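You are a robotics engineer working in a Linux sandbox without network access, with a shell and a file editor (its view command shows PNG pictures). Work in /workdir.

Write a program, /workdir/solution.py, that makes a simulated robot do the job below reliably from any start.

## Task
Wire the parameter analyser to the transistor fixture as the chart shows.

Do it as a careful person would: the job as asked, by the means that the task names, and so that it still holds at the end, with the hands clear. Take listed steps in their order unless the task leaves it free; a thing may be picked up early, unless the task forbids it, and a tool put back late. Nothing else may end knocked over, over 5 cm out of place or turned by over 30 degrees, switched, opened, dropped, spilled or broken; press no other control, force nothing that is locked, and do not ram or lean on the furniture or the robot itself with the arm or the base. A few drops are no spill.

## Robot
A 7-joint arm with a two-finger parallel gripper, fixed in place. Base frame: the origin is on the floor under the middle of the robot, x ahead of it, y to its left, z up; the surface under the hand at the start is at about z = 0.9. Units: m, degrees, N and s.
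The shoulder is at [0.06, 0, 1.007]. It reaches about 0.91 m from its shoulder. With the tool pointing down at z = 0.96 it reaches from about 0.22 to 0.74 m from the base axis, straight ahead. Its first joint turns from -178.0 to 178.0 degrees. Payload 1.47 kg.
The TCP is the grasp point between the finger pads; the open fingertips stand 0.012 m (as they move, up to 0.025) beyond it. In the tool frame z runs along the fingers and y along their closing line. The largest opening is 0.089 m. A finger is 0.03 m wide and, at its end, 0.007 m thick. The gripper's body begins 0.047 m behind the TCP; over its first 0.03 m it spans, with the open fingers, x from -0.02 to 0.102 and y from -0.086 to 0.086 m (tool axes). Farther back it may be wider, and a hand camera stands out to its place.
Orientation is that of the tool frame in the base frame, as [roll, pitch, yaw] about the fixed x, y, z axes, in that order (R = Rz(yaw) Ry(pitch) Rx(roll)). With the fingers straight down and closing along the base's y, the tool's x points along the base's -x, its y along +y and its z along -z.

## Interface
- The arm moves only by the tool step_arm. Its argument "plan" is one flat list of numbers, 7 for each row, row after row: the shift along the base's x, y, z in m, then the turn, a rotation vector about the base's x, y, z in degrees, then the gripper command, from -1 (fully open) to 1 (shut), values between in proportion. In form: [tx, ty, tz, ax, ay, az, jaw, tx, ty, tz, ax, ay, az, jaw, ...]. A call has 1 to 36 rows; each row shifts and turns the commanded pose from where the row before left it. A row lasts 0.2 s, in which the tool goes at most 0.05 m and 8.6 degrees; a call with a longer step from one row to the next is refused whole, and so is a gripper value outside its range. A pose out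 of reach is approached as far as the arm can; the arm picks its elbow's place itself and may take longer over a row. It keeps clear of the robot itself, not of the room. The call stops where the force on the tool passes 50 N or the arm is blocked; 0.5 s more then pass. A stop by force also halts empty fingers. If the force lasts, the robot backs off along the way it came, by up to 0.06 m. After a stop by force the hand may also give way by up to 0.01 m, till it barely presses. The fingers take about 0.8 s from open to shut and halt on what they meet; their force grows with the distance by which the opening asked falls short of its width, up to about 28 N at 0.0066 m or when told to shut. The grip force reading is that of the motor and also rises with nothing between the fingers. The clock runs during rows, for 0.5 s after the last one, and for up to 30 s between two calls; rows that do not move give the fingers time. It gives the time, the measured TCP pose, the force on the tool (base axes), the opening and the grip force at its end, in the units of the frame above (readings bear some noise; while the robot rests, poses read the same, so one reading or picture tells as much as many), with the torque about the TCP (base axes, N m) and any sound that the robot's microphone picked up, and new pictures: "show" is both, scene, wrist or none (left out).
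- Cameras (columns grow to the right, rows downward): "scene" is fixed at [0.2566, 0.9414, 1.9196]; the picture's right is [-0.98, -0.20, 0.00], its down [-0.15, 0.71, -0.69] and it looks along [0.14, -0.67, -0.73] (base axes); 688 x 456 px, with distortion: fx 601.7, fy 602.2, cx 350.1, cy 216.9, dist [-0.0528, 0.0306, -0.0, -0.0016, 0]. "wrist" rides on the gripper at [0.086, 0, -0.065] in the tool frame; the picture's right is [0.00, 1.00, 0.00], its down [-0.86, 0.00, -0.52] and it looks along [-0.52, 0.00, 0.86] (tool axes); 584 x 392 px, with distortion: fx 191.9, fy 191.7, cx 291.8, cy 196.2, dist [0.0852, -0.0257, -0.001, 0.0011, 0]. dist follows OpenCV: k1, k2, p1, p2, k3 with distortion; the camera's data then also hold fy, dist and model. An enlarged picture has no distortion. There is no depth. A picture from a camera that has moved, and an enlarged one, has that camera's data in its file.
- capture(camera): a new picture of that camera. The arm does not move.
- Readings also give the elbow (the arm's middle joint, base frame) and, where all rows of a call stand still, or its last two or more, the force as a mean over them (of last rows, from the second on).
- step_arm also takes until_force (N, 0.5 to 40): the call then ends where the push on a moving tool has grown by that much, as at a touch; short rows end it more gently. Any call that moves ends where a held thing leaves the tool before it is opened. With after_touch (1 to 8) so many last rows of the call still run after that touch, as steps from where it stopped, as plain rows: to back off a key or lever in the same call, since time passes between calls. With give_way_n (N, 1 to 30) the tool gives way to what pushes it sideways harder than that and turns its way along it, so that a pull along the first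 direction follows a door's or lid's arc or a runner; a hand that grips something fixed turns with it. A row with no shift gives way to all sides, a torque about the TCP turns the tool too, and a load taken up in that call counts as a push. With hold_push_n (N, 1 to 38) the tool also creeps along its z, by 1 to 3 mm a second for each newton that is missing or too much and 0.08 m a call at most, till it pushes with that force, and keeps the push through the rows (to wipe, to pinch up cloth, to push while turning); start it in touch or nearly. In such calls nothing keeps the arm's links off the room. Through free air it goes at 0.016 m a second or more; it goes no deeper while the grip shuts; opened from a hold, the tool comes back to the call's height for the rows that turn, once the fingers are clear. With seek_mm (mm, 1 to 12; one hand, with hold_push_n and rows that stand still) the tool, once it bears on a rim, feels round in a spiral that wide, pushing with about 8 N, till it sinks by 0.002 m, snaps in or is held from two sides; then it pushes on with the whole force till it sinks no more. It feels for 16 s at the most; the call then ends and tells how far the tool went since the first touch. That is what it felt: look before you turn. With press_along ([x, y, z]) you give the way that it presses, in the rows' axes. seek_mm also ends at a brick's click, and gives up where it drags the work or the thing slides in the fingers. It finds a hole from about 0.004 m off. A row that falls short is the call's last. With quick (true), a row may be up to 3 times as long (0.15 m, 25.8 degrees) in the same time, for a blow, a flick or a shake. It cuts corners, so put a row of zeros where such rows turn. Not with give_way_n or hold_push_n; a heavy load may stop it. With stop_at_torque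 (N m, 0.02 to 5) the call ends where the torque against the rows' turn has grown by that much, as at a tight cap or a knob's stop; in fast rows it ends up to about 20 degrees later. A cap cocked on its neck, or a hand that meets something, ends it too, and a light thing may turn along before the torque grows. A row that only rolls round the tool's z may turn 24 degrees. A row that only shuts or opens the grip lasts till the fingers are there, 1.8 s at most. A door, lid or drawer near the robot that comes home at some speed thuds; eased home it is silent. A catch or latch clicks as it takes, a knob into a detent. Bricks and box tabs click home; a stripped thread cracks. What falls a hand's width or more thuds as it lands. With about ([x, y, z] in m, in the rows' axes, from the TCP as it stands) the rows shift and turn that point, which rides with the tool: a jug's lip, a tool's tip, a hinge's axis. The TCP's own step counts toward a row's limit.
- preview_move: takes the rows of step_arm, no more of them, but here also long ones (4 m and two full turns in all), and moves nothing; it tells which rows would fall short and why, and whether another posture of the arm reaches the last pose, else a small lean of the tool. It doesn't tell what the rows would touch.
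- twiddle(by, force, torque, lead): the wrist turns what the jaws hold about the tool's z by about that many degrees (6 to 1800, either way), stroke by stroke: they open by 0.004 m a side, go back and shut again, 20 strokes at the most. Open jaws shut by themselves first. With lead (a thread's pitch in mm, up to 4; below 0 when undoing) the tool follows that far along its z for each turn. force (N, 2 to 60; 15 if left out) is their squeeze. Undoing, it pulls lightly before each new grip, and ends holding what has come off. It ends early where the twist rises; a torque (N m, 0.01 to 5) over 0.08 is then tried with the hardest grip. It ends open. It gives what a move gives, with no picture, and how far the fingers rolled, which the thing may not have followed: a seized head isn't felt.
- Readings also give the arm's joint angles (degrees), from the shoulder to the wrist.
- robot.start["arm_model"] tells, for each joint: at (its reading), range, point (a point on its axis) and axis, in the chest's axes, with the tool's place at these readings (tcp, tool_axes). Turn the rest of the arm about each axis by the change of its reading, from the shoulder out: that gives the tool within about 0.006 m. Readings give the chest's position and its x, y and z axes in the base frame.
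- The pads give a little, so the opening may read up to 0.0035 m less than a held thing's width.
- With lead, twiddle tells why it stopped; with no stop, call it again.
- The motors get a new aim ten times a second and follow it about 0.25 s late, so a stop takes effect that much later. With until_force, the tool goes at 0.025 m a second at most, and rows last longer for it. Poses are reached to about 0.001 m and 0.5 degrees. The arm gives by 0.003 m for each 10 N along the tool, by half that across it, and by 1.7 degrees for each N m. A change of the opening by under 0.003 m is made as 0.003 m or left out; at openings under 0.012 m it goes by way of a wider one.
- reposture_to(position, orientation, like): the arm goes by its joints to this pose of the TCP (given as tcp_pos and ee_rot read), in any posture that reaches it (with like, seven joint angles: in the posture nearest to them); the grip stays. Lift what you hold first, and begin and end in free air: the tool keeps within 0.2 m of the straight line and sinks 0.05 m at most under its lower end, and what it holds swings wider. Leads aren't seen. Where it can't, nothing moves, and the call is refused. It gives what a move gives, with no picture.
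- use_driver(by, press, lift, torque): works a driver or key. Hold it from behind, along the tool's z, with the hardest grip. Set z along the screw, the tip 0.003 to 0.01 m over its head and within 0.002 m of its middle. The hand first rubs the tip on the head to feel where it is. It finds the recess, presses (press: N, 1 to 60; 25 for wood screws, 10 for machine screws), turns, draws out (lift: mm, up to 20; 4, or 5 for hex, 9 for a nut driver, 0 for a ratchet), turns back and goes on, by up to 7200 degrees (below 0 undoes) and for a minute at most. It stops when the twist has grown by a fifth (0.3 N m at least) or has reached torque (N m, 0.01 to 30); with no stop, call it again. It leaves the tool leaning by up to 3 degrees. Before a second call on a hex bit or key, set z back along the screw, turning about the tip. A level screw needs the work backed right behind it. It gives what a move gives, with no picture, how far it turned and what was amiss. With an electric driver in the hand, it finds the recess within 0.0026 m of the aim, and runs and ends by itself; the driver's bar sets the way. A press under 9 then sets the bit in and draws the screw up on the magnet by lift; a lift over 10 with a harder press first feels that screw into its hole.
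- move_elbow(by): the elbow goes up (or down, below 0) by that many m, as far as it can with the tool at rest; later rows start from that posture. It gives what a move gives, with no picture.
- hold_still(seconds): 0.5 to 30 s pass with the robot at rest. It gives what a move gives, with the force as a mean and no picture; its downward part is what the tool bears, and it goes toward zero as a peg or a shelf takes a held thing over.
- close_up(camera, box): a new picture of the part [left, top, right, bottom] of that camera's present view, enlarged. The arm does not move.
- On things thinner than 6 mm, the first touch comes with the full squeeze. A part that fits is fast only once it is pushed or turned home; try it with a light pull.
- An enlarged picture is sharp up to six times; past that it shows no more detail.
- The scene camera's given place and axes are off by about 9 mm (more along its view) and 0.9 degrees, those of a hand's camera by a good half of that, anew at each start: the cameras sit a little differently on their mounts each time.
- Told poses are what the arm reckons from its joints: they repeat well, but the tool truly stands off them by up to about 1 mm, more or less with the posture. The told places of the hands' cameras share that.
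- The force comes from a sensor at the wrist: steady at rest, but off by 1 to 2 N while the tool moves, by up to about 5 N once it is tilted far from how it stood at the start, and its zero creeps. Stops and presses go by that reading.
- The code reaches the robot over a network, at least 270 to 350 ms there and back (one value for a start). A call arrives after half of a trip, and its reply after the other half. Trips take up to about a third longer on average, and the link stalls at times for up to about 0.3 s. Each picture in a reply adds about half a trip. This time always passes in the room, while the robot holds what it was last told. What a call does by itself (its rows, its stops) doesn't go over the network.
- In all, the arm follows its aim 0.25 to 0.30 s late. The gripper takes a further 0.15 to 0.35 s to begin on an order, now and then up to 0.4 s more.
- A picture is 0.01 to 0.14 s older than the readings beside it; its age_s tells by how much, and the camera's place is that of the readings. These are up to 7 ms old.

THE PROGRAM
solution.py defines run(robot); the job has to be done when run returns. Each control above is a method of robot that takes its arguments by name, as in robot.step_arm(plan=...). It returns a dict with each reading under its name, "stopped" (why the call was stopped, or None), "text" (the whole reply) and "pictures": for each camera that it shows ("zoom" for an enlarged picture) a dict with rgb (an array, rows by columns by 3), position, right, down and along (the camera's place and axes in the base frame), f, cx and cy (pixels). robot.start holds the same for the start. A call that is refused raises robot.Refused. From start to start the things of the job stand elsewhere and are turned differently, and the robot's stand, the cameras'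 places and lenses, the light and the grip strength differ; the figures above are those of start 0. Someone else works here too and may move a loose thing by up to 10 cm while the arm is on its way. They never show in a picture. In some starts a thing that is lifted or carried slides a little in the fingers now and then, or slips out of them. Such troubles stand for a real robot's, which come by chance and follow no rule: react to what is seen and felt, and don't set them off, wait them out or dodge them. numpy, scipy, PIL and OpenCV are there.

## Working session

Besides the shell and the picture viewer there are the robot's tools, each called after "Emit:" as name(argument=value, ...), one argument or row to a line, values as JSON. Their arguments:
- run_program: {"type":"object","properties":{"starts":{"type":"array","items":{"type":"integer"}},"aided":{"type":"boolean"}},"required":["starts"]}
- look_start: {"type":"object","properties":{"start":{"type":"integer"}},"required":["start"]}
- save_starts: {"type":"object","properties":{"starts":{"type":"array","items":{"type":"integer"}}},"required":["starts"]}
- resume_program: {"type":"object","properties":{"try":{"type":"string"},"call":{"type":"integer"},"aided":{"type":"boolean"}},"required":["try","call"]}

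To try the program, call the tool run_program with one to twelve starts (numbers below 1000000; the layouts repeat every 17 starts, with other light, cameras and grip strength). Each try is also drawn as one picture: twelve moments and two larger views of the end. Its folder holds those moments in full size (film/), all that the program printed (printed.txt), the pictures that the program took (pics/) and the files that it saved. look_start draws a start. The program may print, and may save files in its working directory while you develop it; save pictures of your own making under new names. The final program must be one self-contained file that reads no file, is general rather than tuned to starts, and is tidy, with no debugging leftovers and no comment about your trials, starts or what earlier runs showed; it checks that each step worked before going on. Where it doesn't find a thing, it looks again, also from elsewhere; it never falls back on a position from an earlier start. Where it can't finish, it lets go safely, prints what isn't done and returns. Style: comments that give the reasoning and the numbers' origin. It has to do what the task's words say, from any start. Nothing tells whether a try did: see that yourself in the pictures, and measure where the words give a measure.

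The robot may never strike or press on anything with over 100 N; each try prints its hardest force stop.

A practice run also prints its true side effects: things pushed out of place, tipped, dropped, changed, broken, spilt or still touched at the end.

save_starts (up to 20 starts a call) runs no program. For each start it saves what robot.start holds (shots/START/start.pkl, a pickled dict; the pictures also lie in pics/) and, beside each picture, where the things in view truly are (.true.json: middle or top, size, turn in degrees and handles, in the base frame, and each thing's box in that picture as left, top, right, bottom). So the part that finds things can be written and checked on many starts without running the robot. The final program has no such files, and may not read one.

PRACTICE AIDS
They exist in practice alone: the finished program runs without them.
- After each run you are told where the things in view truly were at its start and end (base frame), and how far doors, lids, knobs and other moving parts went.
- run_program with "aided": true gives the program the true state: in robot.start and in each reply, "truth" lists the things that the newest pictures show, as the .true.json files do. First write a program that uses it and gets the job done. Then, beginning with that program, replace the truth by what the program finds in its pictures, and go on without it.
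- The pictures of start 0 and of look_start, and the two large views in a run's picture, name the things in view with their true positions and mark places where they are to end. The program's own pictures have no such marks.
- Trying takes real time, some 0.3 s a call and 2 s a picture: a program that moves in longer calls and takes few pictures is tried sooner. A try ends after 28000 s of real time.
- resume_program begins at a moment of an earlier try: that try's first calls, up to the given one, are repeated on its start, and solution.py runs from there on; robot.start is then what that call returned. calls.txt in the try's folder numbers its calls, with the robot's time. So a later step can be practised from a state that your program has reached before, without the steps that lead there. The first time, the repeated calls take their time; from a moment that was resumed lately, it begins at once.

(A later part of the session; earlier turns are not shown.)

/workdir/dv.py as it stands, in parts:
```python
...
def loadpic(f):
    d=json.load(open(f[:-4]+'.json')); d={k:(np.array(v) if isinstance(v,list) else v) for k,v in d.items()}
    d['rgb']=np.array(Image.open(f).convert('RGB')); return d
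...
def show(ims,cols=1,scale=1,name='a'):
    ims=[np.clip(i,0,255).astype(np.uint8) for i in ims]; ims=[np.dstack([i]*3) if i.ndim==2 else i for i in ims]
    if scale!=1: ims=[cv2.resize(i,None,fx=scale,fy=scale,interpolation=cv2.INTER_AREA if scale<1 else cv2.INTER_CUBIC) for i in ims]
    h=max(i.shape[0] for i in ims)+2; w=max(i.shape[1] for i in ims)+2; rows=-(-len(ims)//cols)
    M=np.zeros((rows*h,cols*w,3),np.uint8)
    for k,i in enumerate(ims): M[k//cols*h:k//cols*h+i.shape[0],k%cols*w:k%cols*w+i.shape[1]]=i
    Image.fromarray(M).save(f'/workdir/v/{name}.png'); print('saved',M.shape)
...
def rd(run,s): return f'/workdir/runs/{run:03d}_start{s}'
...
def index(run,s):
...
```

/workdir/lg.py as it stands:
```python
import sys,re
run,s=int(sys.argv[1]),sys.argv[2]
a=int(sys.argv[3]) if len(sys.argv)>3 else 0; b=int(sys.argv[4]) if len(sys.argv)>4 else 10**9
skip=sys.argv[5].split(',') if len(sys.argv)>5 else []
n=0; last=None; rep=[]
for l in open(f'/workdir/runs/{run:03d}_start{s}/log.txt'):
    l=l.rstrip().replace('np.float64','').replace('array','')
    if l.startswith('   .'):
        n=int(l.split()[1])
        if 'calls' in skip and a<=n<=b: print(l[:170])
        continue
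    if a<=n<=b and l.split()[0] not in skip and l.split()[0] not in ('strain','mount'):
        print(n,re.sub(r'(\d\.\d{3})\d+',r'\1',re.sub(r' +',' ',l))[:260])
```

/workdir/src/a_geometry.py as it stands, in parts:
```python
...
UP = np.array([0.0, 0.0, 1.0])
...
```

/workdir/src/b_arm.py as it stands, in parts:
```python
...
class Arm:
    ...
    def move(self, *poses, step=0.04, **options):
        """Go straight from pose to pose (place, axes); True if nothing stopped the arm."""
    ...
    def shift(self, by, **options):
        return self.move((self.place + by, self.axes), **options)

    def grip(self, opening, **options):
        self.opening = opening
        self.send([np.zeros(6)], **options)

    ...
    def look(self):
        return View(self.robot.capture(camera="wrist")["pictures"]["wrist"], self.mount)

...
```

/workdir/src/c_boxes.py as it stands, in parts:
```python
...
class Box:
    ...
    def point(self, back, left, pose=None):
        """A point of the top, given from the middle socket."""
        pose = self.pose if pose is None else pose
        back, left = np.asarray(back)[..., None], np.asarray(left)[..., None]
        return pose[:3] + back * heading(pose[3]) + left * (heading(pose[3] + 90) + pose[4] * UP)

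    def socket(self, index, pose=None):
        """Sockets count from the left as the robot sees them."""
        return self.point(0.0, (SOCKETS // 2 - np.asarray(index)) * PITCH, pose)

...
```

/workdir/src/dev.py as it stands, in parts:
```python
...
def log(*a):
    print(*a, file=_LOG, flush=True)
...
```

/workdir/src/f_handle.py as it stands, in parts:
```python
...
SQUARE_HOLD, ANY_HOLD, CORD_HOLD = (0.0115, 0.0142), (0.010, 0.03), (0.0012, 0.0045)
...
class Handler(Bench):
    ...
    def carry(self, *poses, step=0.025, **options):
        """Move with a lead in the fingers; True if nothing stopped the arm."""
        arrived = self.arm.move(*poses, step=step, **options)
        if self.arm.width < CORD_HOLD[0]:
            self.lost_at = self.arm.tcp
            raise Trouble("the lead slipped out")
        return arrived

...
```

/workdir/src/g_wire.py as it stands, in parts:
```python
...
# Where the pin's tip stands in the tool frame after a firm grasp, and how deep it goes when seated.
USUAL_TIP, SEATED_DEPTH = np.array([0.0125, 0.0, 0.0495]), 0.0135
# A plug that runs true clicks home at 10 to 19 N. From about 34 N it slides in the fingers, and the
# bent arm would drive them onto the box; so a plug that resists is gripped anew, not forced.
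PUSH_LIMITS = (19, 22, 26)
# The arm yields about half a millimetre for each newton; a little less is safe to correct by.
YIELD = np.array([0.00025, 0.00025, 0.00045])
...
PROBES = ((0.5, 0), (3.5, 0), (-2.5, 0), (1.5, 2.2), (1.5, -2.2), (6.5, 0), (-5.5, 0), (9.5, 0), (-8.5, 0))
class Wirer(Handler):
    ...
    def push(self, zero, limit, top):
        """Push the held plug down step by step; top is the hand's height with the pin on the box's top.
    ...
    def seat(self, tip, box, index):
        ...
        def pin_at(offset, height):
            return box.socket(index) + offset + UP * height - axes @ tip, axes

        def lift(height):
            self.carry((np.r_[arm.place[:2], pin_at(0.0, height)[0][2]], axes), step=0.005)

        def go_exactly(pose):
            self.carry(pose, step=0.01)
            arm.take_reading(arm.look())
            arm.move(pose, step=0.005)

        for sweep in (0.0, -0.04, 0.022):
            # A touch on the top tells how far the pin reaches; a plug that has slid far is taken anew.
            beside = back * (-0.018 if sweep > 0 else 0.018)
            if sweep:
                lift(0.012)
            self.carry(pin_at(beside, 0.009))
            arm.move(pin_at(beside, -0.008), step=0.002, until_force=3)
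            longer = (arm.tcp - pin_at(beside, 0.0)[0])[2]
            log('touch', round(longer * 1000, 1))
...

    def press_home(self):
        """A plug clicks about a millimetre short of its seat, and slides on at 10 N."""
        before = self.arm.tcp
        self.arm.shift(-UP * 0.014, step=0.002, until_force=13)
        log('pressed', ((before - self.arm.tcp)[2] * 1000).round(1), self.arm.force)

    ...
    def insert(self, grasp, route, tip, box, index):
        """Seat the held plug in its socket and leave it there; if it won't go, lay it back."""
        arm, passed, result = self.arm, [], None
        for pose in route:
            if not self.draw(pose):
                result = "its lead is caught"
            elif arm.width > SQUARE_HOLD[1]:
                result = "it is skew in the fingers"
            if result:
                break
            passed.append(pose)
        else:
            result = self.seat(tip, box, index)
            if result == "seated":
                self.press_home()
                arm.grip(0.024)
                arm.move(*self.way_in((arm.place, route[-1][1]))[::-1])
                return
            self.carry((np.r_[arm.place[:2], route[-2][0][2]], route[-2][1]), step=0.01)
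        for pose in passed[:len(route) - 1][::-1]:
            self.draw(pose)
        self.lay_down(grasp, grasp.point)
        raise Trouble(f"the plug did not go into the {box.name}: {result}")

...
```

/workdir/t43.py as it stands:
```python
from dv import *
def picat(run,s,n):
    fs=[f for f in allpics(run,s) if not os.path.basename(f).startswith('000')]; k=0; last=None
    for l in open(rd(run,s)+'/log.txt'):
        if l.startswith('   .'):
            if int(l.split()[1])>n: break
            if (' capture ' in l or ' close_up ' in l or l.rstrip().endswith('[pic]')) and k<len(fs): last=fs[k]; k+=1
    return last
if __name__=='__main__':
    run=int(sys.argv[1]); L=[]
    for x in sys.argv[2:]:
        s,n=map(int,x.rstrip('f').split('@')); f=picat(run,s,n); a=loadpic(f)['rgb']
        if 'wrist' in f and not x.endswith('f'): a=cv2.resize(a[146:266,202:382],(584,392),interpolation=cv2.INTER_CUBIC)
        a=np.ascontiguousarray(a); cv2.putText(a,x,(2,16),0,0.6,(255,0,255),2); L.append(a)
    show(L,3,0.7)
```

```bash
cd /workdir && grep -h "heard" runs/044_start*/log.txt | sed 's/.*heard: //' | cut -c1-40 | sort | uniq -c; python3 - <<'EOF'
import glob,re,numpy as np
for f in sorted(glob.glob('/workdir/runs/044_start*/log.txt')):
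    out=[]; key=None; last=None
    for l in open(f):
        w=l.split()
        if w[0]=='=====' and w[1]!='slide': key=w[1][:3]+w[2][0].upper()+w[3]
        if l.startswith('push seated'):
            m=re.findall(r'(-?\d+\.\d):(-?\d+)\(',l); last=m[-1]
        if w[0]=='pressed' and last:
            out.append(f"{key}:{last[0]}@{last[1]}+{w[1]}"); last=None
    print(f.split('start')[1][:3],' '.join(out))
EOF
```

```text
    168 snap 
102 bluF3:13.3@10+0.4 bluA2:12.3@17+0.1 yelA4:12.3@16+0.1 yelF5:14.1@10+0.3 whiA6:14.2@10+0.2 whiF4:14.1@10+0.1 oraF0:14.1@9+0.0 oraA1:14.1@8+0.0 greA3:13.8@18+0.1 greF1:12.9@13+1.4 blaA5:12.9@16+0.4 blaF6:13.2@17+0.4 redF2:12.5@18+0.8 redA0:13.8@16+0.0
104 yelA4:14.1@17+0.1 yelF5:13.5@17+0.1 whiA6:14.3@17+0.0 whiF4:13.3@11+0.6 oraF0:13.5@9+0.2 oraA1:11.6@18+0.2 greA3:14.7@18+0.0 greF1:14.3@16+0.0 blaA5:12.7@15+1.1 blaF6:14.2@12+0.0 redF2:13.2@14+0.0 redA0:13.9@11+0.2 bluF3:12.9@17+0.0 bluA2:13.1@14+0.7
105 yelA4:13.6@9+0.5 yelF5:14.9@16+0.1 whiA6:12.6@12+1.3 whiF4:12.9@17+0.5 oraF0:10.4@21+-0.3 oraA1:13.0@9+0.7 greF1:13.6@14+0.4 greA3:14.0@16+0.1 blaA5:14.0@17+0.2 blaF6:13.2@20+0.0 redF2:13.9@12+0.0 redA0:13.9@10+0.3 bluA2:13.8@10+0.1 bluF3:14.8@19+0.0
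107 yelA4:13.8@9+0.2 yelF5:13.2@8+0.7 whiA6:14.1@10+0.2 whiF4:14.2@10+0.1 redF2:13.0@17+0.5 redA0:14.0@16+0.1 bluA2:12.4@16+0.7 bluF3:10.5@26+0.0 blaA5:12.3@15+0.1 blaF6:13.2@9+0.9 oraA1:13.9@17+0.0 oraF0:13.6@16+0.7 greF1:14.1@13+0.0 greA3:14.1@11+0.2
110 yelA4:13.7@16+-0.1 yelF5:14.1@18+0.1 whiA6:14.0@16+0.2 whiF4:12.6@13+1.3 greA3:14.0@16+0.0 greF1:13.8@10+0.2 oraF0:14.0@19+0.0 oraA1:13.3@16+0.4 redA0:13.3@10+0.5 redF2:14.1@10+0.0 bluF3:13.2@11+0.7 bluA2:13.9@12+0.1 blaA5:12.8@10+1.1 blaF6:13.7@15+0.1
112 bluF3:12.7@11+1.6 redA0:12.7@13+1.0 redF2:14.1@18+-0.1 bluA2:13.6@16+0.3 yelA4:12.7@10+1.2 yelF5:14.0@17+0.0 whiA6:11.9@16+0.1 whiF4:14.2@19+-0.1 oraF0:13.9@15+0.1 oraA1:13.4@17+0.1 greF1:13.0@8+1.3 greA3:13.4@15+0.2 blaA5:10.6@12+0.6 blaF6:14.1@14+0.0
113 bluF3:14.1@9+0.3 bluA2:14.2@10+0.0 yelF5:11.4@12+1.4 yelA4:13.0@16+0.9 whiA6:14.0@14+0.1 whiF4:13.6@15+0.4 blaA5:12.3@17+0.9 blaF6:12.4@15+1.2 greA3:14.0@17+0.1 greF1:14.3@9+-0.1 oraF0:13.1@10+1.0 oraA1:14.3@16+0.0 redA0:14.1@16+0.2 redF2:12.3@18+0.0
114 yelA4:13.4@18+0.1 yelF5:14.1@10+0.2 oraF0:14.2@18+-0.1 oraA1:13.2@16+0.2 whiA6:13.8@15+0.1 whiF4:12.7@10+1.1 greA3:12.6@12+1.1 greF1:12.7@14+0.5 blaA5:12.7@12+1.3 blaF6:13.3@10+0.1 bluA2:14.1@16+0.2 bluF3:13.0@15+1.1 redF2:13.8@10+-0.1 redA0:12.9@14+0.7
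115 yelA4:13.8@16+0.4 yelF5:13.7@10+0.2 greF1:12.8@9+1.0 greA3:13.9@16+0.0 blaA5:13.6@9+0.3 blaF6:12.7@10+1.5 whiA6:13.4@15+0.0 whiF4:13.6@13+0.2 oraA1:14.0@18+0.1 oraF0:14.0@13+0.1 redF2:13.3@9+0.5 redA0:14.2@12+0.1 bluF3:14.0@15+0.1 bluA2:14.0@15+0.1
116 bluF3:13.3@10+0.5 bluA2:13.6@15+0.2 yelA4:13.8@10+0.1 yelF5:13.2@16+0.9 whiA6:12.5@9+1.2 whiF4:13.3@9+0.5 greA3:13.8@16+0.3 greF1:14.0@9+0.2 oraF0:13.7@10+0.3 oraA1:14.5@10+0.1 redF2:13.2@12+0.5 redA0:13.4@12+0.5 blaA5:14.5@19+0.0 blaF6:12.8@12+1.4
117 yelA4:12.7@14+1.2 yelF5:13.5@14+0.1 whiA6:14.0@14+0.1 whiF4:13.7@11+0.4 greF1:13.4@16+0.4 greA3:13.8@10+0.3 oraF0:14.0@16+0.0 oraA1:13.7@9+0.1 bluA2:13.6@14+0.6 bluF3:13.4@18+0.0 blaA5:13.9@16+0.2 blaF6:14.1@14+0.1 redF2:14.4@17+0.0 redA0:12.2@15+1.1
130 bluF3:13.1@9+1.5 bluA2:13.7@19+-0.1 yelF5:13.8@9+0.2 yelA4:11.9@16+0.7 whiA6:13.4@14+0.0 whiF4:12.7@13+1.4 blaA5:14.3@13+0.0 blaF6:14.2@16+0.1 greA3:12.9@15+0.9 greF1:13.5@9+0.3 oraF0:11.1@22+0.2 oraA1:13.2@17+0.0 redA0:13.6@8+0.1 redF2:14.0@18+0.1
```

```bash
cd /workdir && python3 - <<'EOF'
from t43 import *
import re
L=[]
for s,calls in ((105,(342,361)),(107,(404,436)),(130,(724,743))):
    for n in calls:
        a=loadpic(picat(44,s,n))['rgb']; a=cv2.resize(a[156:246,225:359],(584,392),interpolation=cv2.INTER_CUBIC)
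        cv2.putText(a,f'{s}@{n}',(2,16),0,0.6,(255,0,255),2); L.append(a)
    n=0; ns=[]
    for l in open(rd(44,s)+'/log.txt'):
        w=l.split()
        if w[0]=='.': n=int(w[1])
        if l.startswith('stands fixture'): ns.append(n)
    a=np.ascontiguousarray(loadpic(picat(44,s,ns[1]))['rgb']); 
    a=cv2.resize(a[110:306,90:382],(584,392),interpolation=cv2.INTER_CUBIC); cv2.putText(a,f'{s}@{ns[1]}',(2,16),0,0.6,(255,0,255),2); L.append(a)
show(L,3,0.8)
EOF
```

```text
saved (948, 1407, 3)
```

View /workdir/v/a.png

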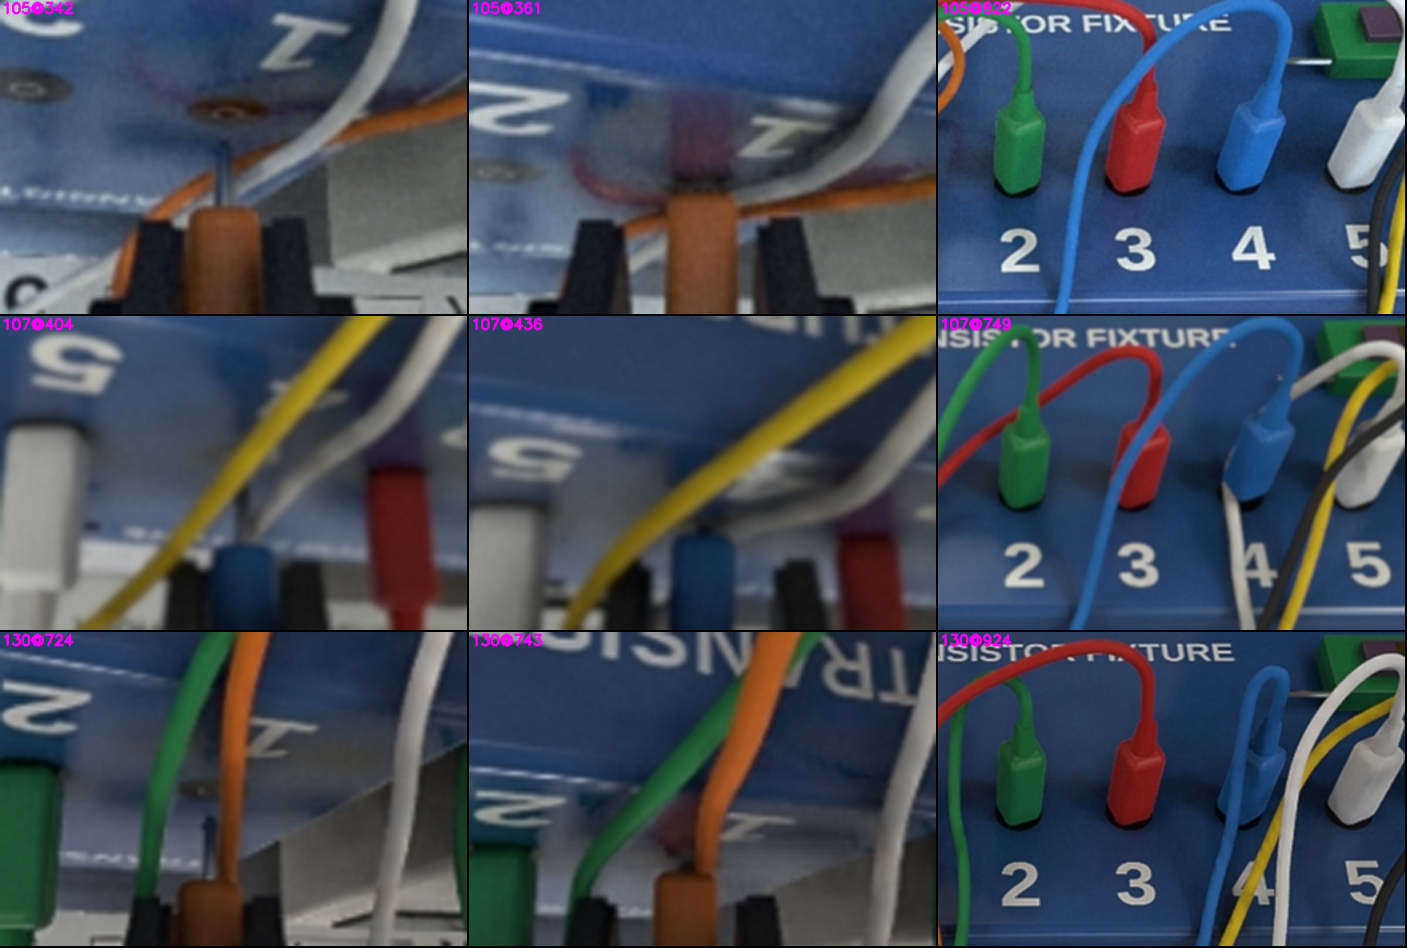

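```bash
cd /workdir && cat > t50.py <<'EOF'
import glob,re,sys,numpy as np
R=[];PRE=[]
for f in sorted(glob.glob(f'/workdir/runs/{int(sys.argv[1]):03d}_start*/log.txt')):
    s=f.split('start')[1].split('/')[0]; Z=[]; carry=None; key=None; fin=None
    for l in open(f):
        w=l.split()
        if w[0]=='.' and w[2]=='step':
            Z.append(float(re.findall(r'-?\d+\.\d+',l)[3]))
        if w[0]=='=====' and w[1]!='slide': key=w[1][:3]+w[2][0].upper()+w[3]; carry=None; n=0
        if w[0]=='touch': carry=None; n=0
        if w[0]=='push':
            m=[(float(a),int(b)) for a,b in re.findall(r'(-?\d+\.\d):(-?\d+)\(',l)]
            top=Z[-3]+m[-1][0]/1000; off=0 if carry is None else carry-9.5
            if w[1]=='stuck': carry=(top-Z[-1])*1000+off; n+=1
            if w[1]=='seated': fin=(top,off); PRE.append((n,max(b for a,b in m[:-1]) if len(m)>1 else 0,s,key))
        if w[0]=='pressed' and fin:
            R.append((n,(fin[0]-Z[-1])*1000+fin[1],s,key,carry)); fin=None
for n in (0,1,2):
    d=sorted((round(r[1],1),r[2],r[3]) for r in R if r[0]==n); v=np.array([x[0] for x in d])
    print('regrips',n,len(v),'pct',np.percentile(v,[5,25,50,75,95]).round(1),'lowest',d[:7])
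    print('   force before snap',np.bincount([p[1] for p in PRE if p[0]==n]).tolist())
print('carry',sorted(round(r[4],1) for r in R if r[0]))
EOF
python3 t50.py 44
```

```text
regrips 0 124 pct [13.9 14.1 14.3 14.4 14.6] lowest [(13.3, '114', 'blaF6'), (13.5, '102', 'bluF3'), (13.7, '112', 'greA3'), (13.7, '116', 'bluF3'), (13.8, '115', 'yelF5'), (13.9, '105', 'oraA1'), (13.9, '105', 'whiF4')]
   force before snap [0, 0, 0, 0, 0, 0, 0, 0, 0, 16, 11, 8, 12, 9, 16, 20, 9, 7, 11, 5]
regrips 1 41 pct [13.8 14.1 14.6 15.  15.6] lowest [(13.7, '105', 'oraF0'), (13.7, '112', 'whiA6'), (13.8, '113', 'yelF5'), (13.9, '102', 'bluA2'), (13.9, '105', 'blaF6'), (13.9, '113', 'blaA5'), (14.0, '107', 'blaA5')]
   force before snap [0, 0, 0, 0, 0, 0, 0, 0, 0, 0, 0, 0, 0, 2, 1, 7, 11, 6, 8, 2, 0, 4]
regrips 2 3 pct [13.  14.1 15.5 16.  16.5] lowest [(12.7, '107', 'bluF3'), (15.5, '112', 'redF2'), (16.6, '112', 'blaA5')]
   force before snap [0, 0, 0, 0, 0, 0, 0, 0, 0, 0, 0, 0, 0, 1, 0, 0, 1, 0, 0, 0, 0, 0, 0, 1]
carry [9.5, 9.6, 9.7, 9.7, 9.8, 9.8, 9.9, 10.0, 10.0, 10.0, 10.0, 10.0, 10.1, 10.1, 10.2, 10.2, 10.2, 10.3, 10.3, 10.3, 10.3, 10.3, 10.3, 10.3, 10.4, 10.4, 10.4, 10.4, 10.4, 10.5, 10.5, 10.5, 10.5, 10.7, 10.7, 10.7, 10.8, 10.8, 10.8, 12.0, 12.0, 12.7, 13.0, 14.8]
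```

```bash
cd /workdir && python3 - <<'EOF'
g='src/g_wire.py'; s=open(g).read()
def rep(old,new):
    global s
    assert s.count(old)==1,(s.count(old),old[:50]); s=s.replace(old,new)
rep('''USUAL_TIP, SEATED_DEPTH = np.array([0.0125, 0.0, 0.0495]), 0.0135
''','''USUAL_TIP, SEATED_DEPTH = np.array([0.0125, 0.0, 0.0495]), 0.0142
# A plug that is askew binds at the first depth. One with a cord squeezed under it may click
# all the same, but stays 2 to 3 mm short and so doesn't reach the second.
BOUND_DEPTH, LEAST_DEPTH = 0.0103, 0.0132
''')
rep('''PUSH_LIMITS = (19, 22, 26)
''','''PUSH_LIMITS = (19, 21, 26)
# The ways (back, left) by which the pin brushes cords off a socket before the second and the
# third push. They keep clear of the plugs beside it and of the clamp on the fixture.
SWEEPS = ((), ((0.024, 0), (0, 0), (-0.03, 0.022), (-0.04, 0), (-0.03, -0.022), (-0.008, 0)),
          ((-0.03, 0), (0.018, 0.007), (0.024, 0), (0.018, -0.007)))
''')
a=s.index('        for sweep in (0.0, -0.04, 0.022):'); b=s.index('    def press_home')
s=s[:a]+'''        for limit, sweep in zip(PUSH_LIMITS, SWEEPS):
            # A touch on the top tells how far the pin reaches; a plug that has slid far is taken anew.
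            lift(0.014)
            self.carry(pin_at(back * 0.018, 0.009))
            arm.move(pin_at(back * 0.018, -0.008), step=0.002, until_force=3)
            longer = (arm.look().tcp - pin_at(back * 0.018, 0.0)[0])[2]
            log('touch', round(longer * 1000, 1))
            if not -0.005 < longer < 0.007:
                return "it sits badly in the fingers"
            tip = tip - UP @ axes * longer
            if sweep:
                # Going up first frees any cord that the plug has been holding down.
                way = [box.point(*point) - box.centre for point in sweep]
                lift(0.06)
                self.carry(pin_at(way[0], 0.06), pin_at(way[0], 0.012), step=0.01)
                self.carry(*[pin_at(offset, 0.002) for offset in way], step=0.005, until_force=3)
                log('swept', arm.reply['stopped'])
            for ahead, left in PROBES:
                lift(0.006)
                go_exactly(pin_at((ahead * along + left * aside) / 1000, 0.006))
                result = self.push(zero, limit, pin_at(0.0, 0.0)[0][2])
                if result != "missed":
                    break
            if result == "stuck" and arm.width > SQUARE_HOLD[0]:
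                # Let go, the plug stands up straight in its socket.
                arm.grip(0.021)
                tip = USUAL_TIP
                go_exactly(pin_at(0.0, -BOUND_DEPTH))
                arm.grip(0.0)
                result = self.push(zero, limit, pin_at(0.0, 0.0)[0][2])
            if result == "seated":
                self.press_home()
                depth = (pin_at(0.0, 0.0)[0] - arm.look().tcp)[2]
                log('depth', round(depth * 1000, 1))
                if depth < LEAST_DEPTH and self.pluck(zero):
                    result = "a cord lies under it"
            if result in ("seated", "missed"):
                break
        return result

    def pluck(self, zero):
        """Pull the held plug out, so briskly that the light box can't follow; True if it came."""
        self.arm.shift(UP * 0.022)
        came = (zero - self.arm.force)[2] < 6
        log('plucked', self.arm.heard, self.arm.force - zero)
        if came:
            self.arm.heard = ""
        else:
            self.arm.shift(-UP * 0.022, step=0.002)
        return came

'''+s[b:]
rep('''                self.press_home()
                arm.grip(0.024)
''','''                arm.grip(0.024)
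''')
open(g,'w').write(s)
EOF
cat e_res.py e_x.py; for x in "44 105 317 345" "44 107 380 405" "44 130 699 725" "41 96 644 670" "41 100 352 378" "41 97 588 614"; do set -- $x; echo "== $x"; python3 lg.py $1 $2 $3 $4 | grep "tip\|touch" | cut -c1-80; done; python3 lg.py 44 105 334 340 calls | cut -c1-120
```

```text
import re,ast,glob,json,pickle,traceback,os
from PIL import Image
def restore(robot):
    "rebuild the worker at the resumed moment, from the log of the try whose call matches"
    key=None
    for d in sorted(glob.glob('/workdir/runs/03[4-9]_start*')+glob.glob('/workdir/runs/0[4-9]?_start*')):
        t=open(d+'/log.txt').read() if os.path.exists(d+'/log.txt') else 'RESUMED'
        if 'RESUMED' in t: continue
        for m in re.finditer(r'\w{4} ([\d.]+) (\[[^\]]*\]) F',t):
            if abs(float(m.group(1))-robot.start['t'])<0.25 and np.linalg.norm(np.array(ast.literal_eval(m.group(2)))-robot.start['tcp_pos'])<0.003: key=m.group(0)
        if key: break
    else: raise Exception('no match')
    t=open(d+'/log.txt').read(); t=t[:t.index(key)]
    log('RESUMED',d,key)
    st=pickle.load(open('/workdir/shots/0/start.pkl','rb'))
    p=_Proxy(robot); p.start=dict(robot.start); p.start.setdefault('arm_model',st['arm_model'])
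    p.start['pictures']=dict(wrist=robot.capture(camera='wrist')['pictures']['wrist'])
    w=Freer(Arm(p)); w.arm.mount=np.array(ast.literal_eval(re.search(r'mount (\[.*\])',t).group(1)))
    m=re.search(r'boxes (\[\[.*\]\]) table (\S+) az (\S+)',t); b=ast.literal_eval(m.group(1)); w.table=float(m.group(2)); w.azimuth=float(m.group(3))
    w.boxes=[Box('analyser',.07,b[0]),Box('fixture',.055,b[1])]
    fs=sorted(glob.glob(d+'/pics/*zoom.png'),key=lambda f:int(os.path.basename(f).split('_')[0]))
    for box,f in zip(w.boxes,(fs[0],fs[3])):
        pic={k:(np.array(v) if isinstance(v,list) else v) for k,v in json.load(open(f[:-4]+'.json')).items()}; pic['rgb']=np.array(Image.open(f).convert('RGB'))
        box.portrait=View(pic,w.arm.mount).sample(box.top_grid(box.pose,0.0,PORTRAIT_CELL))[0]
    by={x.name:x for x in w.boxes}; cur=None
    for l in t.split('\n'):
        s=l.split()
        if l.startswith('measured'): by[s[1]].pose=np.array([float(v) for v in re.search(r'\[(.*)\]',l).group(1).split()])
        if l.startswith('=====') and s[1]!='slide': cur=s[1:]
        if l.startswith('push seated'): by[cur[1]].plugged[int(cur[2])]=cur[0]
    log('mount',w.arm.mount.tolist()); log('boxes',[x.pose.tolist() for x in w.boxes],'table',w.table,'az',w.azimuth); log([x.plugged for x in w.boxes])
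    a,f=w.boxes
    ends=[e for c,i,j in (('red',0,2),('orange',1,0),('blue',2,3),('green',3,1),('yellow',4,5),('black',5,6),('white',6,4)) for e in ((c,a,i),(c,f,j))]
    return w,ends
class _Stop(BaseException): pass
_send=Arm.send; _CAP=[1e9]
def _capped(self,rows,**o):
    if self.reply['t']>_CAP[0]: raise _Stop()
    return _send(self,rows,**o)
Arm.send=_capped
def run(robot):
    try:
        w,ends=restore(robot); _CAP[0]=robot.start['t']+_SPAN; experiment(w,ends)
    except _Stop: print('CAP')
    except Exception: log(traceback.format_exc()); print('EXC')
import re,ast,glob,json,pickle,traceback,os
from PIL import Image
def restore(robot):
    "rebuild the worker at the resumed moment, from the log of the try whose call matches"
    key=None
    for d in sorted(glob.glob('/workdir/runs/03[4-9]_start*')+glob.glob('/workdir/runs/0[4-9]?_start*')):
        t=open(d+'/log.txt').read() if os.path.exists(d+'/log.txt') else 'RESUMED'
        if 'RESUMED' in t: continue
        for m in re.finditer(r'\w{4} ([\d.]+) (\[[^\]]*\]) F',t):
            if abs(float(m.group(1))-robot.start['t'])<0.25 and np.linalg.norm(np.array(ast.literal_eval(m.group(2)))-robot.start['tcp_pos'])<0.003: key=m.group(0)
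        if key: break
    else: raise Exception('no match')
    t=open(d+'/log.txt').read(); t=t[:t.index(key)]
    log('RESUMED',d,key)
    st=pickle.load(open('/workdir/shots/0/start.pkl','rb'))
    p=_Proxy(robot); p.start=dict(robot.start); p.start.setdefault('arm_model',st['arm_model'])
    p.start['pictures']=dict(wrist=robot.capture(camera='wrist')['pictures']['wrist'])
    w=Freer(Arm(p)); w.arm.mount=np.array(ast.literal_eval(re.search(r'mount (\[.*\])',t).group(1)))
    m=re.search(r'boxes (\[\[.*\]\]) table (\S+) az (\S+)',t); b=ast.literal_eval(m.group(1)); w.table=float(m.group(2)); w.azimuth=float(m.group(3))
    w.boxes=[Box('analyser',.07,b[0]),Box('fixture',.055,b[1])]
    fs=sorted(glob.glob(d+'/pics/*zoom.png'),key=lambda f:int(os.path.basename(f).split('_')[0]))
    for box,f in zip(w.boxes,(fs[0],fs[3])):
        pic={k:(np.array(v) if isinstance(v,list) else v) for k,v in json.load(open(f[:-4]+'.json')).items()}; pic['rgb']=np.array(Image.open(f).convert('RGB'))
        box.portrait=View(pic,w.arm.mount).sample(box.top_grid(box.pose,0.0,PORTRAIT_CELL))[0]
    by={x.name:x for x in w.boxes}; cur=None
    for l in t.split('\n'):
        s=l.split()
        if l.startswith('measured'): by[s[1]].pose=np.array([float(v) for v in re.search(r'\[(.*)\]',l).group(1).split()])
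        if l.startswith('=====') and s[1]!='slide': cur=s[1:]
        if l.startswith('push seated'): by[cur[1]].plugged[int(cur[2])]=cur[0]
    log('mount',w.arm.mount.tolist()); log('boxes',[x.pose.tolist() for x in w.boxes],'table',w.table,'az',w.azimuth); log([x.plugged for x in w.boxes])
    a,f=w.boxes
    ends=[e for c,i,j in (('red',0,2),('orange',1,0),('blue',2,3),('green',3,1),('yellow',4,5),('black',5,6),('white',6,4)) for e in ((c,a,i),(c,f,j))]
    return w,ends
class _Stop(BaseException): pass
_send=Arm.send; _CAP=[1e9]
def _capped(self,rows,**o):
    if self.reply['t']>_CAP[0]: raise _Stop()
    return _send(self,rows,**o)
Arm.send=_capped
def run(robot):
    try:
        w,ends=restore(robot); _CAP[0]=robot.start['t']+_SPAN; experiment(w,ends)
    except _Stop: print('CAP')
    except Exception: log(traceback.format_exc()); print('EXC')
_SPAN=330
def experiment(w,ends):
    w.wire([e for e in ends if e[0]=='yellow']); w.overlook(); log('rough')
== 44 105 317 345
329 tip [12.980 0. 50.459] way 0
339 touch -0.6
== 44 107 380 405
392 tip [13.414 0. 50.119] way 0
401 touch -1.0
== 44 130 699 725
711 tip [13.297 -0. 49.723] way 0
721 touch -0.9
== 41 96 644 670
656 tip [13.422 0. 50.087] way 0
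666 touch -1.3
== 41 100 352 378
364 tip [13.039 0. 49.122] way 0
374 touch -0.3
== 41 97 588 614
600 tip [12.131 0. 49.647] way 0
610 touch -0.4
   . 334 step 639.5 [0.5257, -0.1341, 1.0509] F [-1.5, -1.1, -0.4] w 0.0132 q [10, -16, -28, 125, 5, 48, 127]
   . 335 step 642.0 [0.5298, -0.0995, 1.072] F [-2.5, -1.9, -0.7] w 0.0132 q [12, -24, -28, 135, 19, 34, 131]
   . 336 step 647.7 [0.6502, -0.1012, 1.0718] F [-2.8, -1.5, -0.5] w 0.0132 q [18, 1, -33, 112, 37, 38, 122]
   . 337 step 651.6 [0.6502, -0.1018, 1.0163] F [-2.5, -1.5, -0.4] w 0.0132 q [17, 4, -32, 116, 46, 32, 112]
   . 338 step 652.7 [0.6689, -0.1021, 1.0111] F [-2.8, -1.5, -0.5] w 0.0132 q [16, 9, -31, 112, 49, 33, 111]
   . 339 step 655.1 [0.6686, -0.1015, 1.0019] F [-2.8, -1.6, 0.4] w 0.0132 q [16, 9, -31, 113, 51, 33, 110] stopped in r
339 touch -0.6
   . 340 step 656.4 [0.6686, -0.1013, 1.0083] F [-2.5, -1.7, -0.6] w 0.0132 q [16, 9, -31, 113, 49, 33, 111]
```

```bash
cd /workdir && ls && wc -l src/*.py && cat mk.sh && cat src/g_wire.py
```

```text
__pycache__
ba1.py
bak
dv.py
e_cord.py
e_free.py
e_lift.py
e_main.py
e_nudge.py
e_pad.py
e_peel.py
e_res.py
e_step.py
e_survey.py
e_tip.py
e_under.py
e_x.py
exp1.py
exp2.py
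exp3.py
exp4.py
exp5.py
ih.py
k2.py
kin.py
lg.py
lib.py
m1.py
m2.py
m3.py
mk.sh
mont.py
old_f_work.py
old_g_free_prop.py
old_h_free_one.py
old_h_free_two.py
pics
pu.py
runs
shots
sm.py
solution.py
src
start0
t1.py
t10.py
t11.py
t12.py
t13.py
t14.py
t15.py
t16.py
t17.py
t18.py
t19.py
t2.py
t20.py
t21.py
t22.py
t23.py
t24.py
t25.py
t26.py
t27.py
t28.py
t29.py
t3.py
t30.py
t31.py
t32.py
t33.py
t34.py
t35.py
t36.py
t37.py
t38.py
t39.py
t4.py
t40.py
t41.py
t42.py
t43.py
t44.py
t45.py
t46.py
t5.py
t50.py
t6.py
t7.py
t8.py
t9.py
t_find.py
v
   138 src/a_geometry.py
   202 src/b_arm.py
   184 src/c_boxes.py
   124 src/d_bench.py
    27 src/dev.py
   214 src/e_plugs.py
   435 src/f_handle.py
   294 src/g_wire.py
   174 src/h_free.py
   122 src/i_chart.py
    32 src/j_main.py
  1946 total
#!/bin/sh
# usage: mk.sh [experiment.py]  (dev build) ; mk.sh final
cd /workdir
if [ "$1" = final ]; then cat src/[a-z]_*.py > solution.py; else cat src/[a-z]_*.py src/dev.py $1 > solution.py; fi
python3 -m py_compile solution.py && wc -l solution.py
# ---------------------------------------------------------------- plugging in

# Where the pin's tip stands in the tool frame after a firm grasp, and how deep it goes when seated.
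USUAL_TIP, SEATED_DEPTH = np.array([0.0125, 0.0, 0.0495]), 0.0142
# A plug that is askew binds at the first depth. One with a cord squeezed under it may click
# all the same, but stays 2 to 3 mm short and so doesn't reach the second.
BOUND_DEPTH, LEAST_DEPTH = 0.0103, 0.0132
# A plug that runs true clicks home at 10 to 19 N. From about 34 N it slides in the fingers, and the
# bent arm would drive them onto the box; so a plug that resists is gripped anew, not forced.
PUSH_LIMITS = (19, 21, 26)
# The ways (back, left) by which the pin brushes cords off a socket before the second and the
# third push. They keep clear of the plugs beside it and of the clamp on the fixture.
SWEEPS = ((), ((0.024, 0), (0, 0), (-0.03, 0.022), (-0.04, 0), (-0.03, -0.022), (-0.008, 0)),
          ((-0.03, 0), (0.018, 0.007), (0.024, 0), (0.018, -0.007)))
# The arm yields about half a millimetre for each newton; a little less is safe to correct by.
YIELD = np.array([0.00025, 0.00025, 0.00045])
# Where to try for the hole (mm along the hand and aside). It draws in a pin from 2 mm off.
PROBES = ((0.5, 0), (3.5, 0), (-2.5, 0), (1.5, 2.2), (1.5, -2.2), (6.5, 0), (-5.5, 0), (9.5, 0), (-8.5, 0))


class Wirer(Handler):
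    """Takes plugs to their sockets."""

    def __init__(self, arm):
        super().__init__(arm)
        # Leads that have been held upright for long; their cords keep the bend.
        self.bent = set()

    def routes(self, grasp, box, index, tip=USUAL_TIP):
        """Poses that bring a plug from its grasp to just over a socket: the short way round, then the long."""
        swing = wrap(self.azimuth - grasp.azimuth)
        for way in (1, -1) if swing < 0 else (-1, 1):
            # Twenty degrees off square keep the last joint off its stop.
            axes = lean(box.azimuth + 160 * way, PICK_TILT - 90)
            over = box.socket(index) - axes @ tip
            front = over + UP * 0.07 - heading(box.azimuth) * 0.12
            turning = [grasp.pose(0.12, self.on_table(front - 0.05 * self.ahead), swing + way * angle)
                       for angle in (0, 90) if way * swing > 0]
            yield [grasp.pose(0.04), *turning, (front, axes), (over + UP * 0.07, axes), (over + UP * 0.014, axes)]

    def push(self, zero, limit, top):
        """Push the held plug down step by step; top is the hand's height with the pin on the box's top.
        Gives 'seated', 'stuck' or 'missed'."""
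        arm = self.arm
        square = arm.axes
        arm.shift(-UP * 0.022, step=0.003, until_force=2.5)
        record, rocked = [], False
        for _ in range(18):
            if not rocked and (arm.force - zero)[2] > 13:
                # A pin that is a little askew binds; rocking it round lets it find its line.
                rocked, pivot = True, arm.place + arm.axes @ USUAL_TIP + UP * 0.006
                tilts = [turn(heading(way), 2.0) for way in range(0, 361, 45)] + [np.eye(3)]
                arm.move(*[(pivot + tilt @ (arm.place - pivot), tilt @ arm.axes) for tilt in tilts], step=0.001)
                record.append('R')
            else:
                # The arm bends under the push. Following the side force and undoing the turn keep the pin square.
                bent = Rotation.from_matrix(square @ arm.tool_axes.T).as_rotvec(degrees=True)
                arm.send([np.r_[(arm.force - zero) * YIELD * [1, 1, 0] - UP * 0.0025, 0.8 * bent]])
            force, depth = (arm.force - zero)[2], top - arm.tcp[2]
            record.append(f"{depth * 1000:.1f}:{force:.0f}({np.hypot(*(arm.force - zero)[:2]):.0f})")
            # In its socket the pin goes 4 mm deep at once, and 8 mm by about 10 N.
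            missed = force > (8 if depth < 0.0025 else 15) and depth < 0.006
            if "snap" in arm.heard or missed or force > limit or depth > SEATED_DEPTH + 0.006 or arm.width < SQUARE_HOLD[0]:
                break
        # Take the strain out of the arm, short of pulling at the plug.
        for _ in range(2):
            arm.move((arm.place + (arm.force - zero - UP * 2) * YIELD, square), step=0.01)
        result = "seated" if "snap" in arm.heard else "missed" if missed else "stuck"
        log('push', result, *record)
        return result

    def seat(self, tip, box, index):
        """Get the plug that is held over a socket into it: 'seated', or what went wrong."""
        arm, axes, back = self.arm, self.arm.axes, heading(box.azimuth)
        # Between the pads the plug can be out of place only along the hand.
        along = np.cross(axes[:, 1], UP)
        along *= np.sign(along @ back)
        aside = np.cross(UP, along)
        zero, arm.heard = arm.force, ""

        def pin_at(offset, height):
            return box.socket(index) + offset + UP * height - axes @ tip, axes

        def lift(height):
            self.carry((np.r_[arm.place[:2], pin_at(0.0, height)[0][2]], axes), step=0.005)

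        def go_exactly(pose):
            self.carry(pose, step=0.01)
            arm.take_reading(arm.look())
            arm.move(pose, step=0.005)

        for limit, sweep in zip(PUSH_LIMITS, SWEEPS):
            # A touch on the top tells how far the pin reaches; a plug that has slid far is taken anew.
            lift(0.014)
            self.carry(pin_at(back * 0.018, 0.009))
            arm.move(pin_at(back * 0.018, -0.008), step=0.002, until_force=3)
            longer = (arm.look().tcp - pin_at(back * 0.018, 0.0)[0])[2]
            log('touch', round(longer * 1000, 1))
            if not -0.005 < longer < 0.007:
                return "it sits badly in the fingers"
            tip = tip - UP @ axes * longer
            if sweep:
                # Going up first frees any cord that the plug has been holding down.
                way = [box.point(*point) - box.centre for point in sweep]
                lift(0.06)
                self.carry(pin_at(way[0], 0.06), pin_at(way[0], 0.012), step=0.01)
                self.carry(*[pin_at(offset, 0.002) for offset in way], step=0.005, until_force=3)
                log('swept', arm.reply['stopped'])
            for ahead, left in PROBES:
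                lift(0.006)
                go_exactly(pin_at((ahead * along + left * aside) / 1000, 0.006))
                result = self.push(zero, limit, pin_at(0.0, 0.0)[0][2])
                if result != "missed":
                    break
            if result == "stuck" and arm.width > SQUARE_HOLD[0]:
                # Let go, the plug stands up straight in its socket.
                arm.grip(0.021)
                tip = USUAL_TIP
                go_exactly(pin_at(0.0, -BOUND_DEPTH))
                arm.grip(0.0)
                result = self.push(zero, limit, pin_at(0.0, 0.0)[0][2])
            if result == "seated":
                self.press_home()
                depth = (pin_at(0.0, 0.0)[0] - arm.look().tcp)[2]
                log('depth', round(depth * 1000, 1))
                if depth < LEAST_DEPTH and self.pluck(zero):
                    result = "a cord lies under it"
            if result in ("seated", "missed"):
                break
        return result

    def pluck(self, zero):
        """Pull the held plug out, so briskly that the light box can't follow; True if it came."""
        self.arm.shift(UP * 0.022)
        came = (zero - self.arm.force)[2] < 6
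        log('plucked', self.arm.heard, self.arm.force - zero)
        if came:
            self.arm.heard = ""
        else:
            self.arm.shift(-UP * 0.022, step=0.002)
        return came

    def press_home(self):
        """A plug clicks about a millimetre short of its seat, and slides on at 10 N."""
        before = self.arm.tcp
        self.arm.shift(-UP * 0.014, step=0.002, until_force=13)
        log('pressed', ((before - self.arm.tcp)[2] * 1000).round(1), self.arm.force)

    def way_in(self, pose):
        """The poses by which the open hand comes to a plug that stands in a socket."""
        place, axes = pose
        return [(place - axes[:, 2] * 0.11 + UP * 0.09, axes), (place - axes[:, 2] * 0.05, axes)]

    def insert(self, grasp, route, tip, box, index):
        """Seat the held plug in its socket and leave it there; if it won't go, lay it back."""
        arm, passed, result = self.arm, [], None
        for pose in route:
            if not self.draw(pose):
                result = "its lead is caught"
            elif arm.width > SQUARE_HOLD[1]:
                result = "it is skew in the fingers"
            if result:
                break
            passed.append(pose)
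        else:
            result = self.seat(tip, box, index)
            if result == "seated":
                arm.grip(0.024)
                arm.move(*self.way_in((arm.place, route[-1][1]))[::-1])
                return
            self.carry((np.r_[arm.place[:2], route[-2][0][2]], route[-2][1]), step=0.01)
        for pose in passed[:len(route) - 1][::-1]:
            self.draw(pose)
        self.lay_down(grasp, grasp.point)
        raise Trouble(f"the plug did not go into the {box.name}: {result}")

    def unplug(self, box, index):
        """Pull a plug out again and draw its lead across the bench, away from where the other plug was lost."""
        arm, (analyser, fixture) = self.arm, self.boxes
        side = 1 if fixture.outside(self.lost_at) < analyser.outside(self.lost_at) else -1
        grasp = Grasp(self.on_table((analyser if side > 0 else fixture).point(-0.27, side * 0.19)), self.azimuth + 90 * side)
        for _, *route in self.routes(grasp, box, index):
            seated = (route[-1][0] - UP * (0.014 + SEATED_DEPTH), route[-1][1])
            if self.stage(*self.way_in(seated), seated, *route[::-1], grasp.pose(0.3), grasp.pose()):
                break
        else:
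            raise Trouble(f"the plug in the {box.name} is out of reach")
        arm.opening = 0.024
        if arm.move(*self.way_in(seated)) and arm.move(seated, step=0.005, until_force=6):
            arm.grip(0.0)
        if not ANY_HOLD[0] < arm.width < SQUARE_HOLD[1]:
            raise Trouble(f"the plug in the {box.name} was not gripped")
        self.bent.add(box.plugged.pop(index))
        self.carry(route[-1], step=0.003)
        log('unplugged', arm.heard, arm.force)
        for pose in (*route[-2::-1], grasp.pose(0.3)):
            self.draw(pose)
        self.lay_down(grasp, grasp.point)

    def connect(self, colour, box, index):
        """One attempt to get one of this lead's plugs into a socket, or at least nearer to that."""
        def foreseen(plug):
            grasp = next(self.plug_grasps(plug, True))
            return [grasp.pose(), *next(self.routes(grasp, box, index))]

        plug = self.locate(colour, 1 if box is self.boxes[0] else -1, foreseen)
        if not plug:
            if not self.haul(colour):
                if not self.seated_ends(colour):
                    raise Trouble(f"the {colour} lead was not found")
                self.unplug(*self.seated_ends(colour)[0])
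            return
        ready = not (self.is_tucked(plug) or self.tries(plug.centre) % 4)
        grasps = list(filter(self.promising, self.plug_grasps(plug, True))) if ready else []
        for way, grasp in product((0, 1), grasps):
            if self.can_go(grasp.pose(0.07), grasp.pose(), *list(self.routes(grasp, box, index))[way]):
                break
        else:
            return self.relocate(plug)
        view = self.take(grasp, SQUARE_HOLD, colour in self.bent)
        tip = grasp.point + PIN_TIP * heading(grasp.azimuth) + UP * PLUG_WIDTH / 2
        tip = (tip - view.tcp) @ view.tool_axes * [1, 0, 1]
        log('tip', tip * 1000, 'way', way)
        self.bent.add(colour)
        self.insert(grasp, list(self.routes(grasp, box, index, tip))[way], tip, box, index)
        self.bent.remove(colour)
        box.plugged[index] = colour

    def wire(self, ends):
        """Make these connections (colour, box, socket) lead by lead; one that keeps resisting is left open."""
        for colour in dict.fromkeys(end[0] for end in ends):
            for attempt in range(14):
                still_open = [end for end in ends if end[0] == colour and end[2] not in end[1].plugged]
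                if still_open:
                    end = still_open[attempt // 7 % len(still_open)]
                    log('=====', colour, end[1].name, end[2])
                    self.persist(lambda: self.connect(*end), 1)
                if self.snagged:
                    self.snagged = False
                    for box in self.boxes:
                        self.unpinch(box, [colour])

    def lying_plugs(self):
        """From a new map: the places of each colour's plugs on the bench."""
        self.overlook()
        bench = self.map.on_bench(0.0)
        return {colour: [plug.centre for plug in self.mapped_plugs(colour) if self.map.at(bench, plug.centre) > 0.5][:2]
                for colour in COLOURS}

    def layering(self):
        """For each lead, those that lie on top of it."""
        plugs = self.lying_plugs()
        # From nearer to the robot the fingers hide no cord. Eight close-ups show the crossings sharply.
        place, axes = self.high_pose(self.azimuth)
        self.arm.move((place - 0.12 * self.ahead, axes))
        middle = self.on_table(np.mean([box.point(-BOX_FRONT, 0.0) for box in self.boxes], axis=0))
        views = [self.arm.look_at([middle - self.ahead * (front + a) + self.left * (left + b) for a in (0, 0.19) for b in (0, 0.26)])
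                 for front in (0.0, 0.18) for left in (-0.5, -0.25, 0.0, 0.25)]
        on_top = cords_on_top(Patch(views, self.map.grid, self.hidden), plugs)
        log('on top', {k: v for k, v in on_top.items() if v}, 'unseen', [k for k, v in plugs.items() if len(v) < 2])
        return on_top

    def in_order(self, ends, on_top):
        """The connections lead by lead. Leads go from the boxes outward, so that no loose one gets
        buried; but each waits for those on top of it, which it would carry onto the boxes."""
        plugs = {colour: np.array(places or [np.zeros(3)]) for colour, places in self.lying_plugs().items()}
        order, met = [], set()

        def queue(colour):
            if colour not in met:
                met.add(colour)
                for upper in on_top[colour]:
                    queue(upper)
                order.append(colour)

        for colour in sorted(COLOURS, key=lambda colour: (not self.seated_ends(colour), self.in_front(plugs[colour]).mean())):
            queue(colour)
        log('order', order)
        # Of a lead's two ends, that one goes first which drags the other plug the least.
        return sorted(ends, key=lambda end: (order.index(end[0]), np.linalg.norm(plugs[end[0]] - end[1].socket(end[2]), axis=1).max()))

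    def inspect(self, box):
        """The sockets that have lost their plug; cords may hide one, so look from three sides."""
        empty = set()
        self.go_over()
        for aside in (0.0, 0.1, -0.1):
            self.arm.move(camera_pose(box.point(-0.22, aside) + UP * 0.24, box.azimuth, 28))
            view = self.arm.look_at(box.corners())
            # A bare socket matches by over 0.9, and one with a plug in it by under 0.8.
            empty |= {index for index in box.plugged if spot_socket(view, box.socket(index), 0.002)[1] > 0.85}
            log('stands', box.name, [round(spot_socket(view, box.socket(index), 0.002)[1], 2) for index in range(SOCKETS)])
        return empty
```

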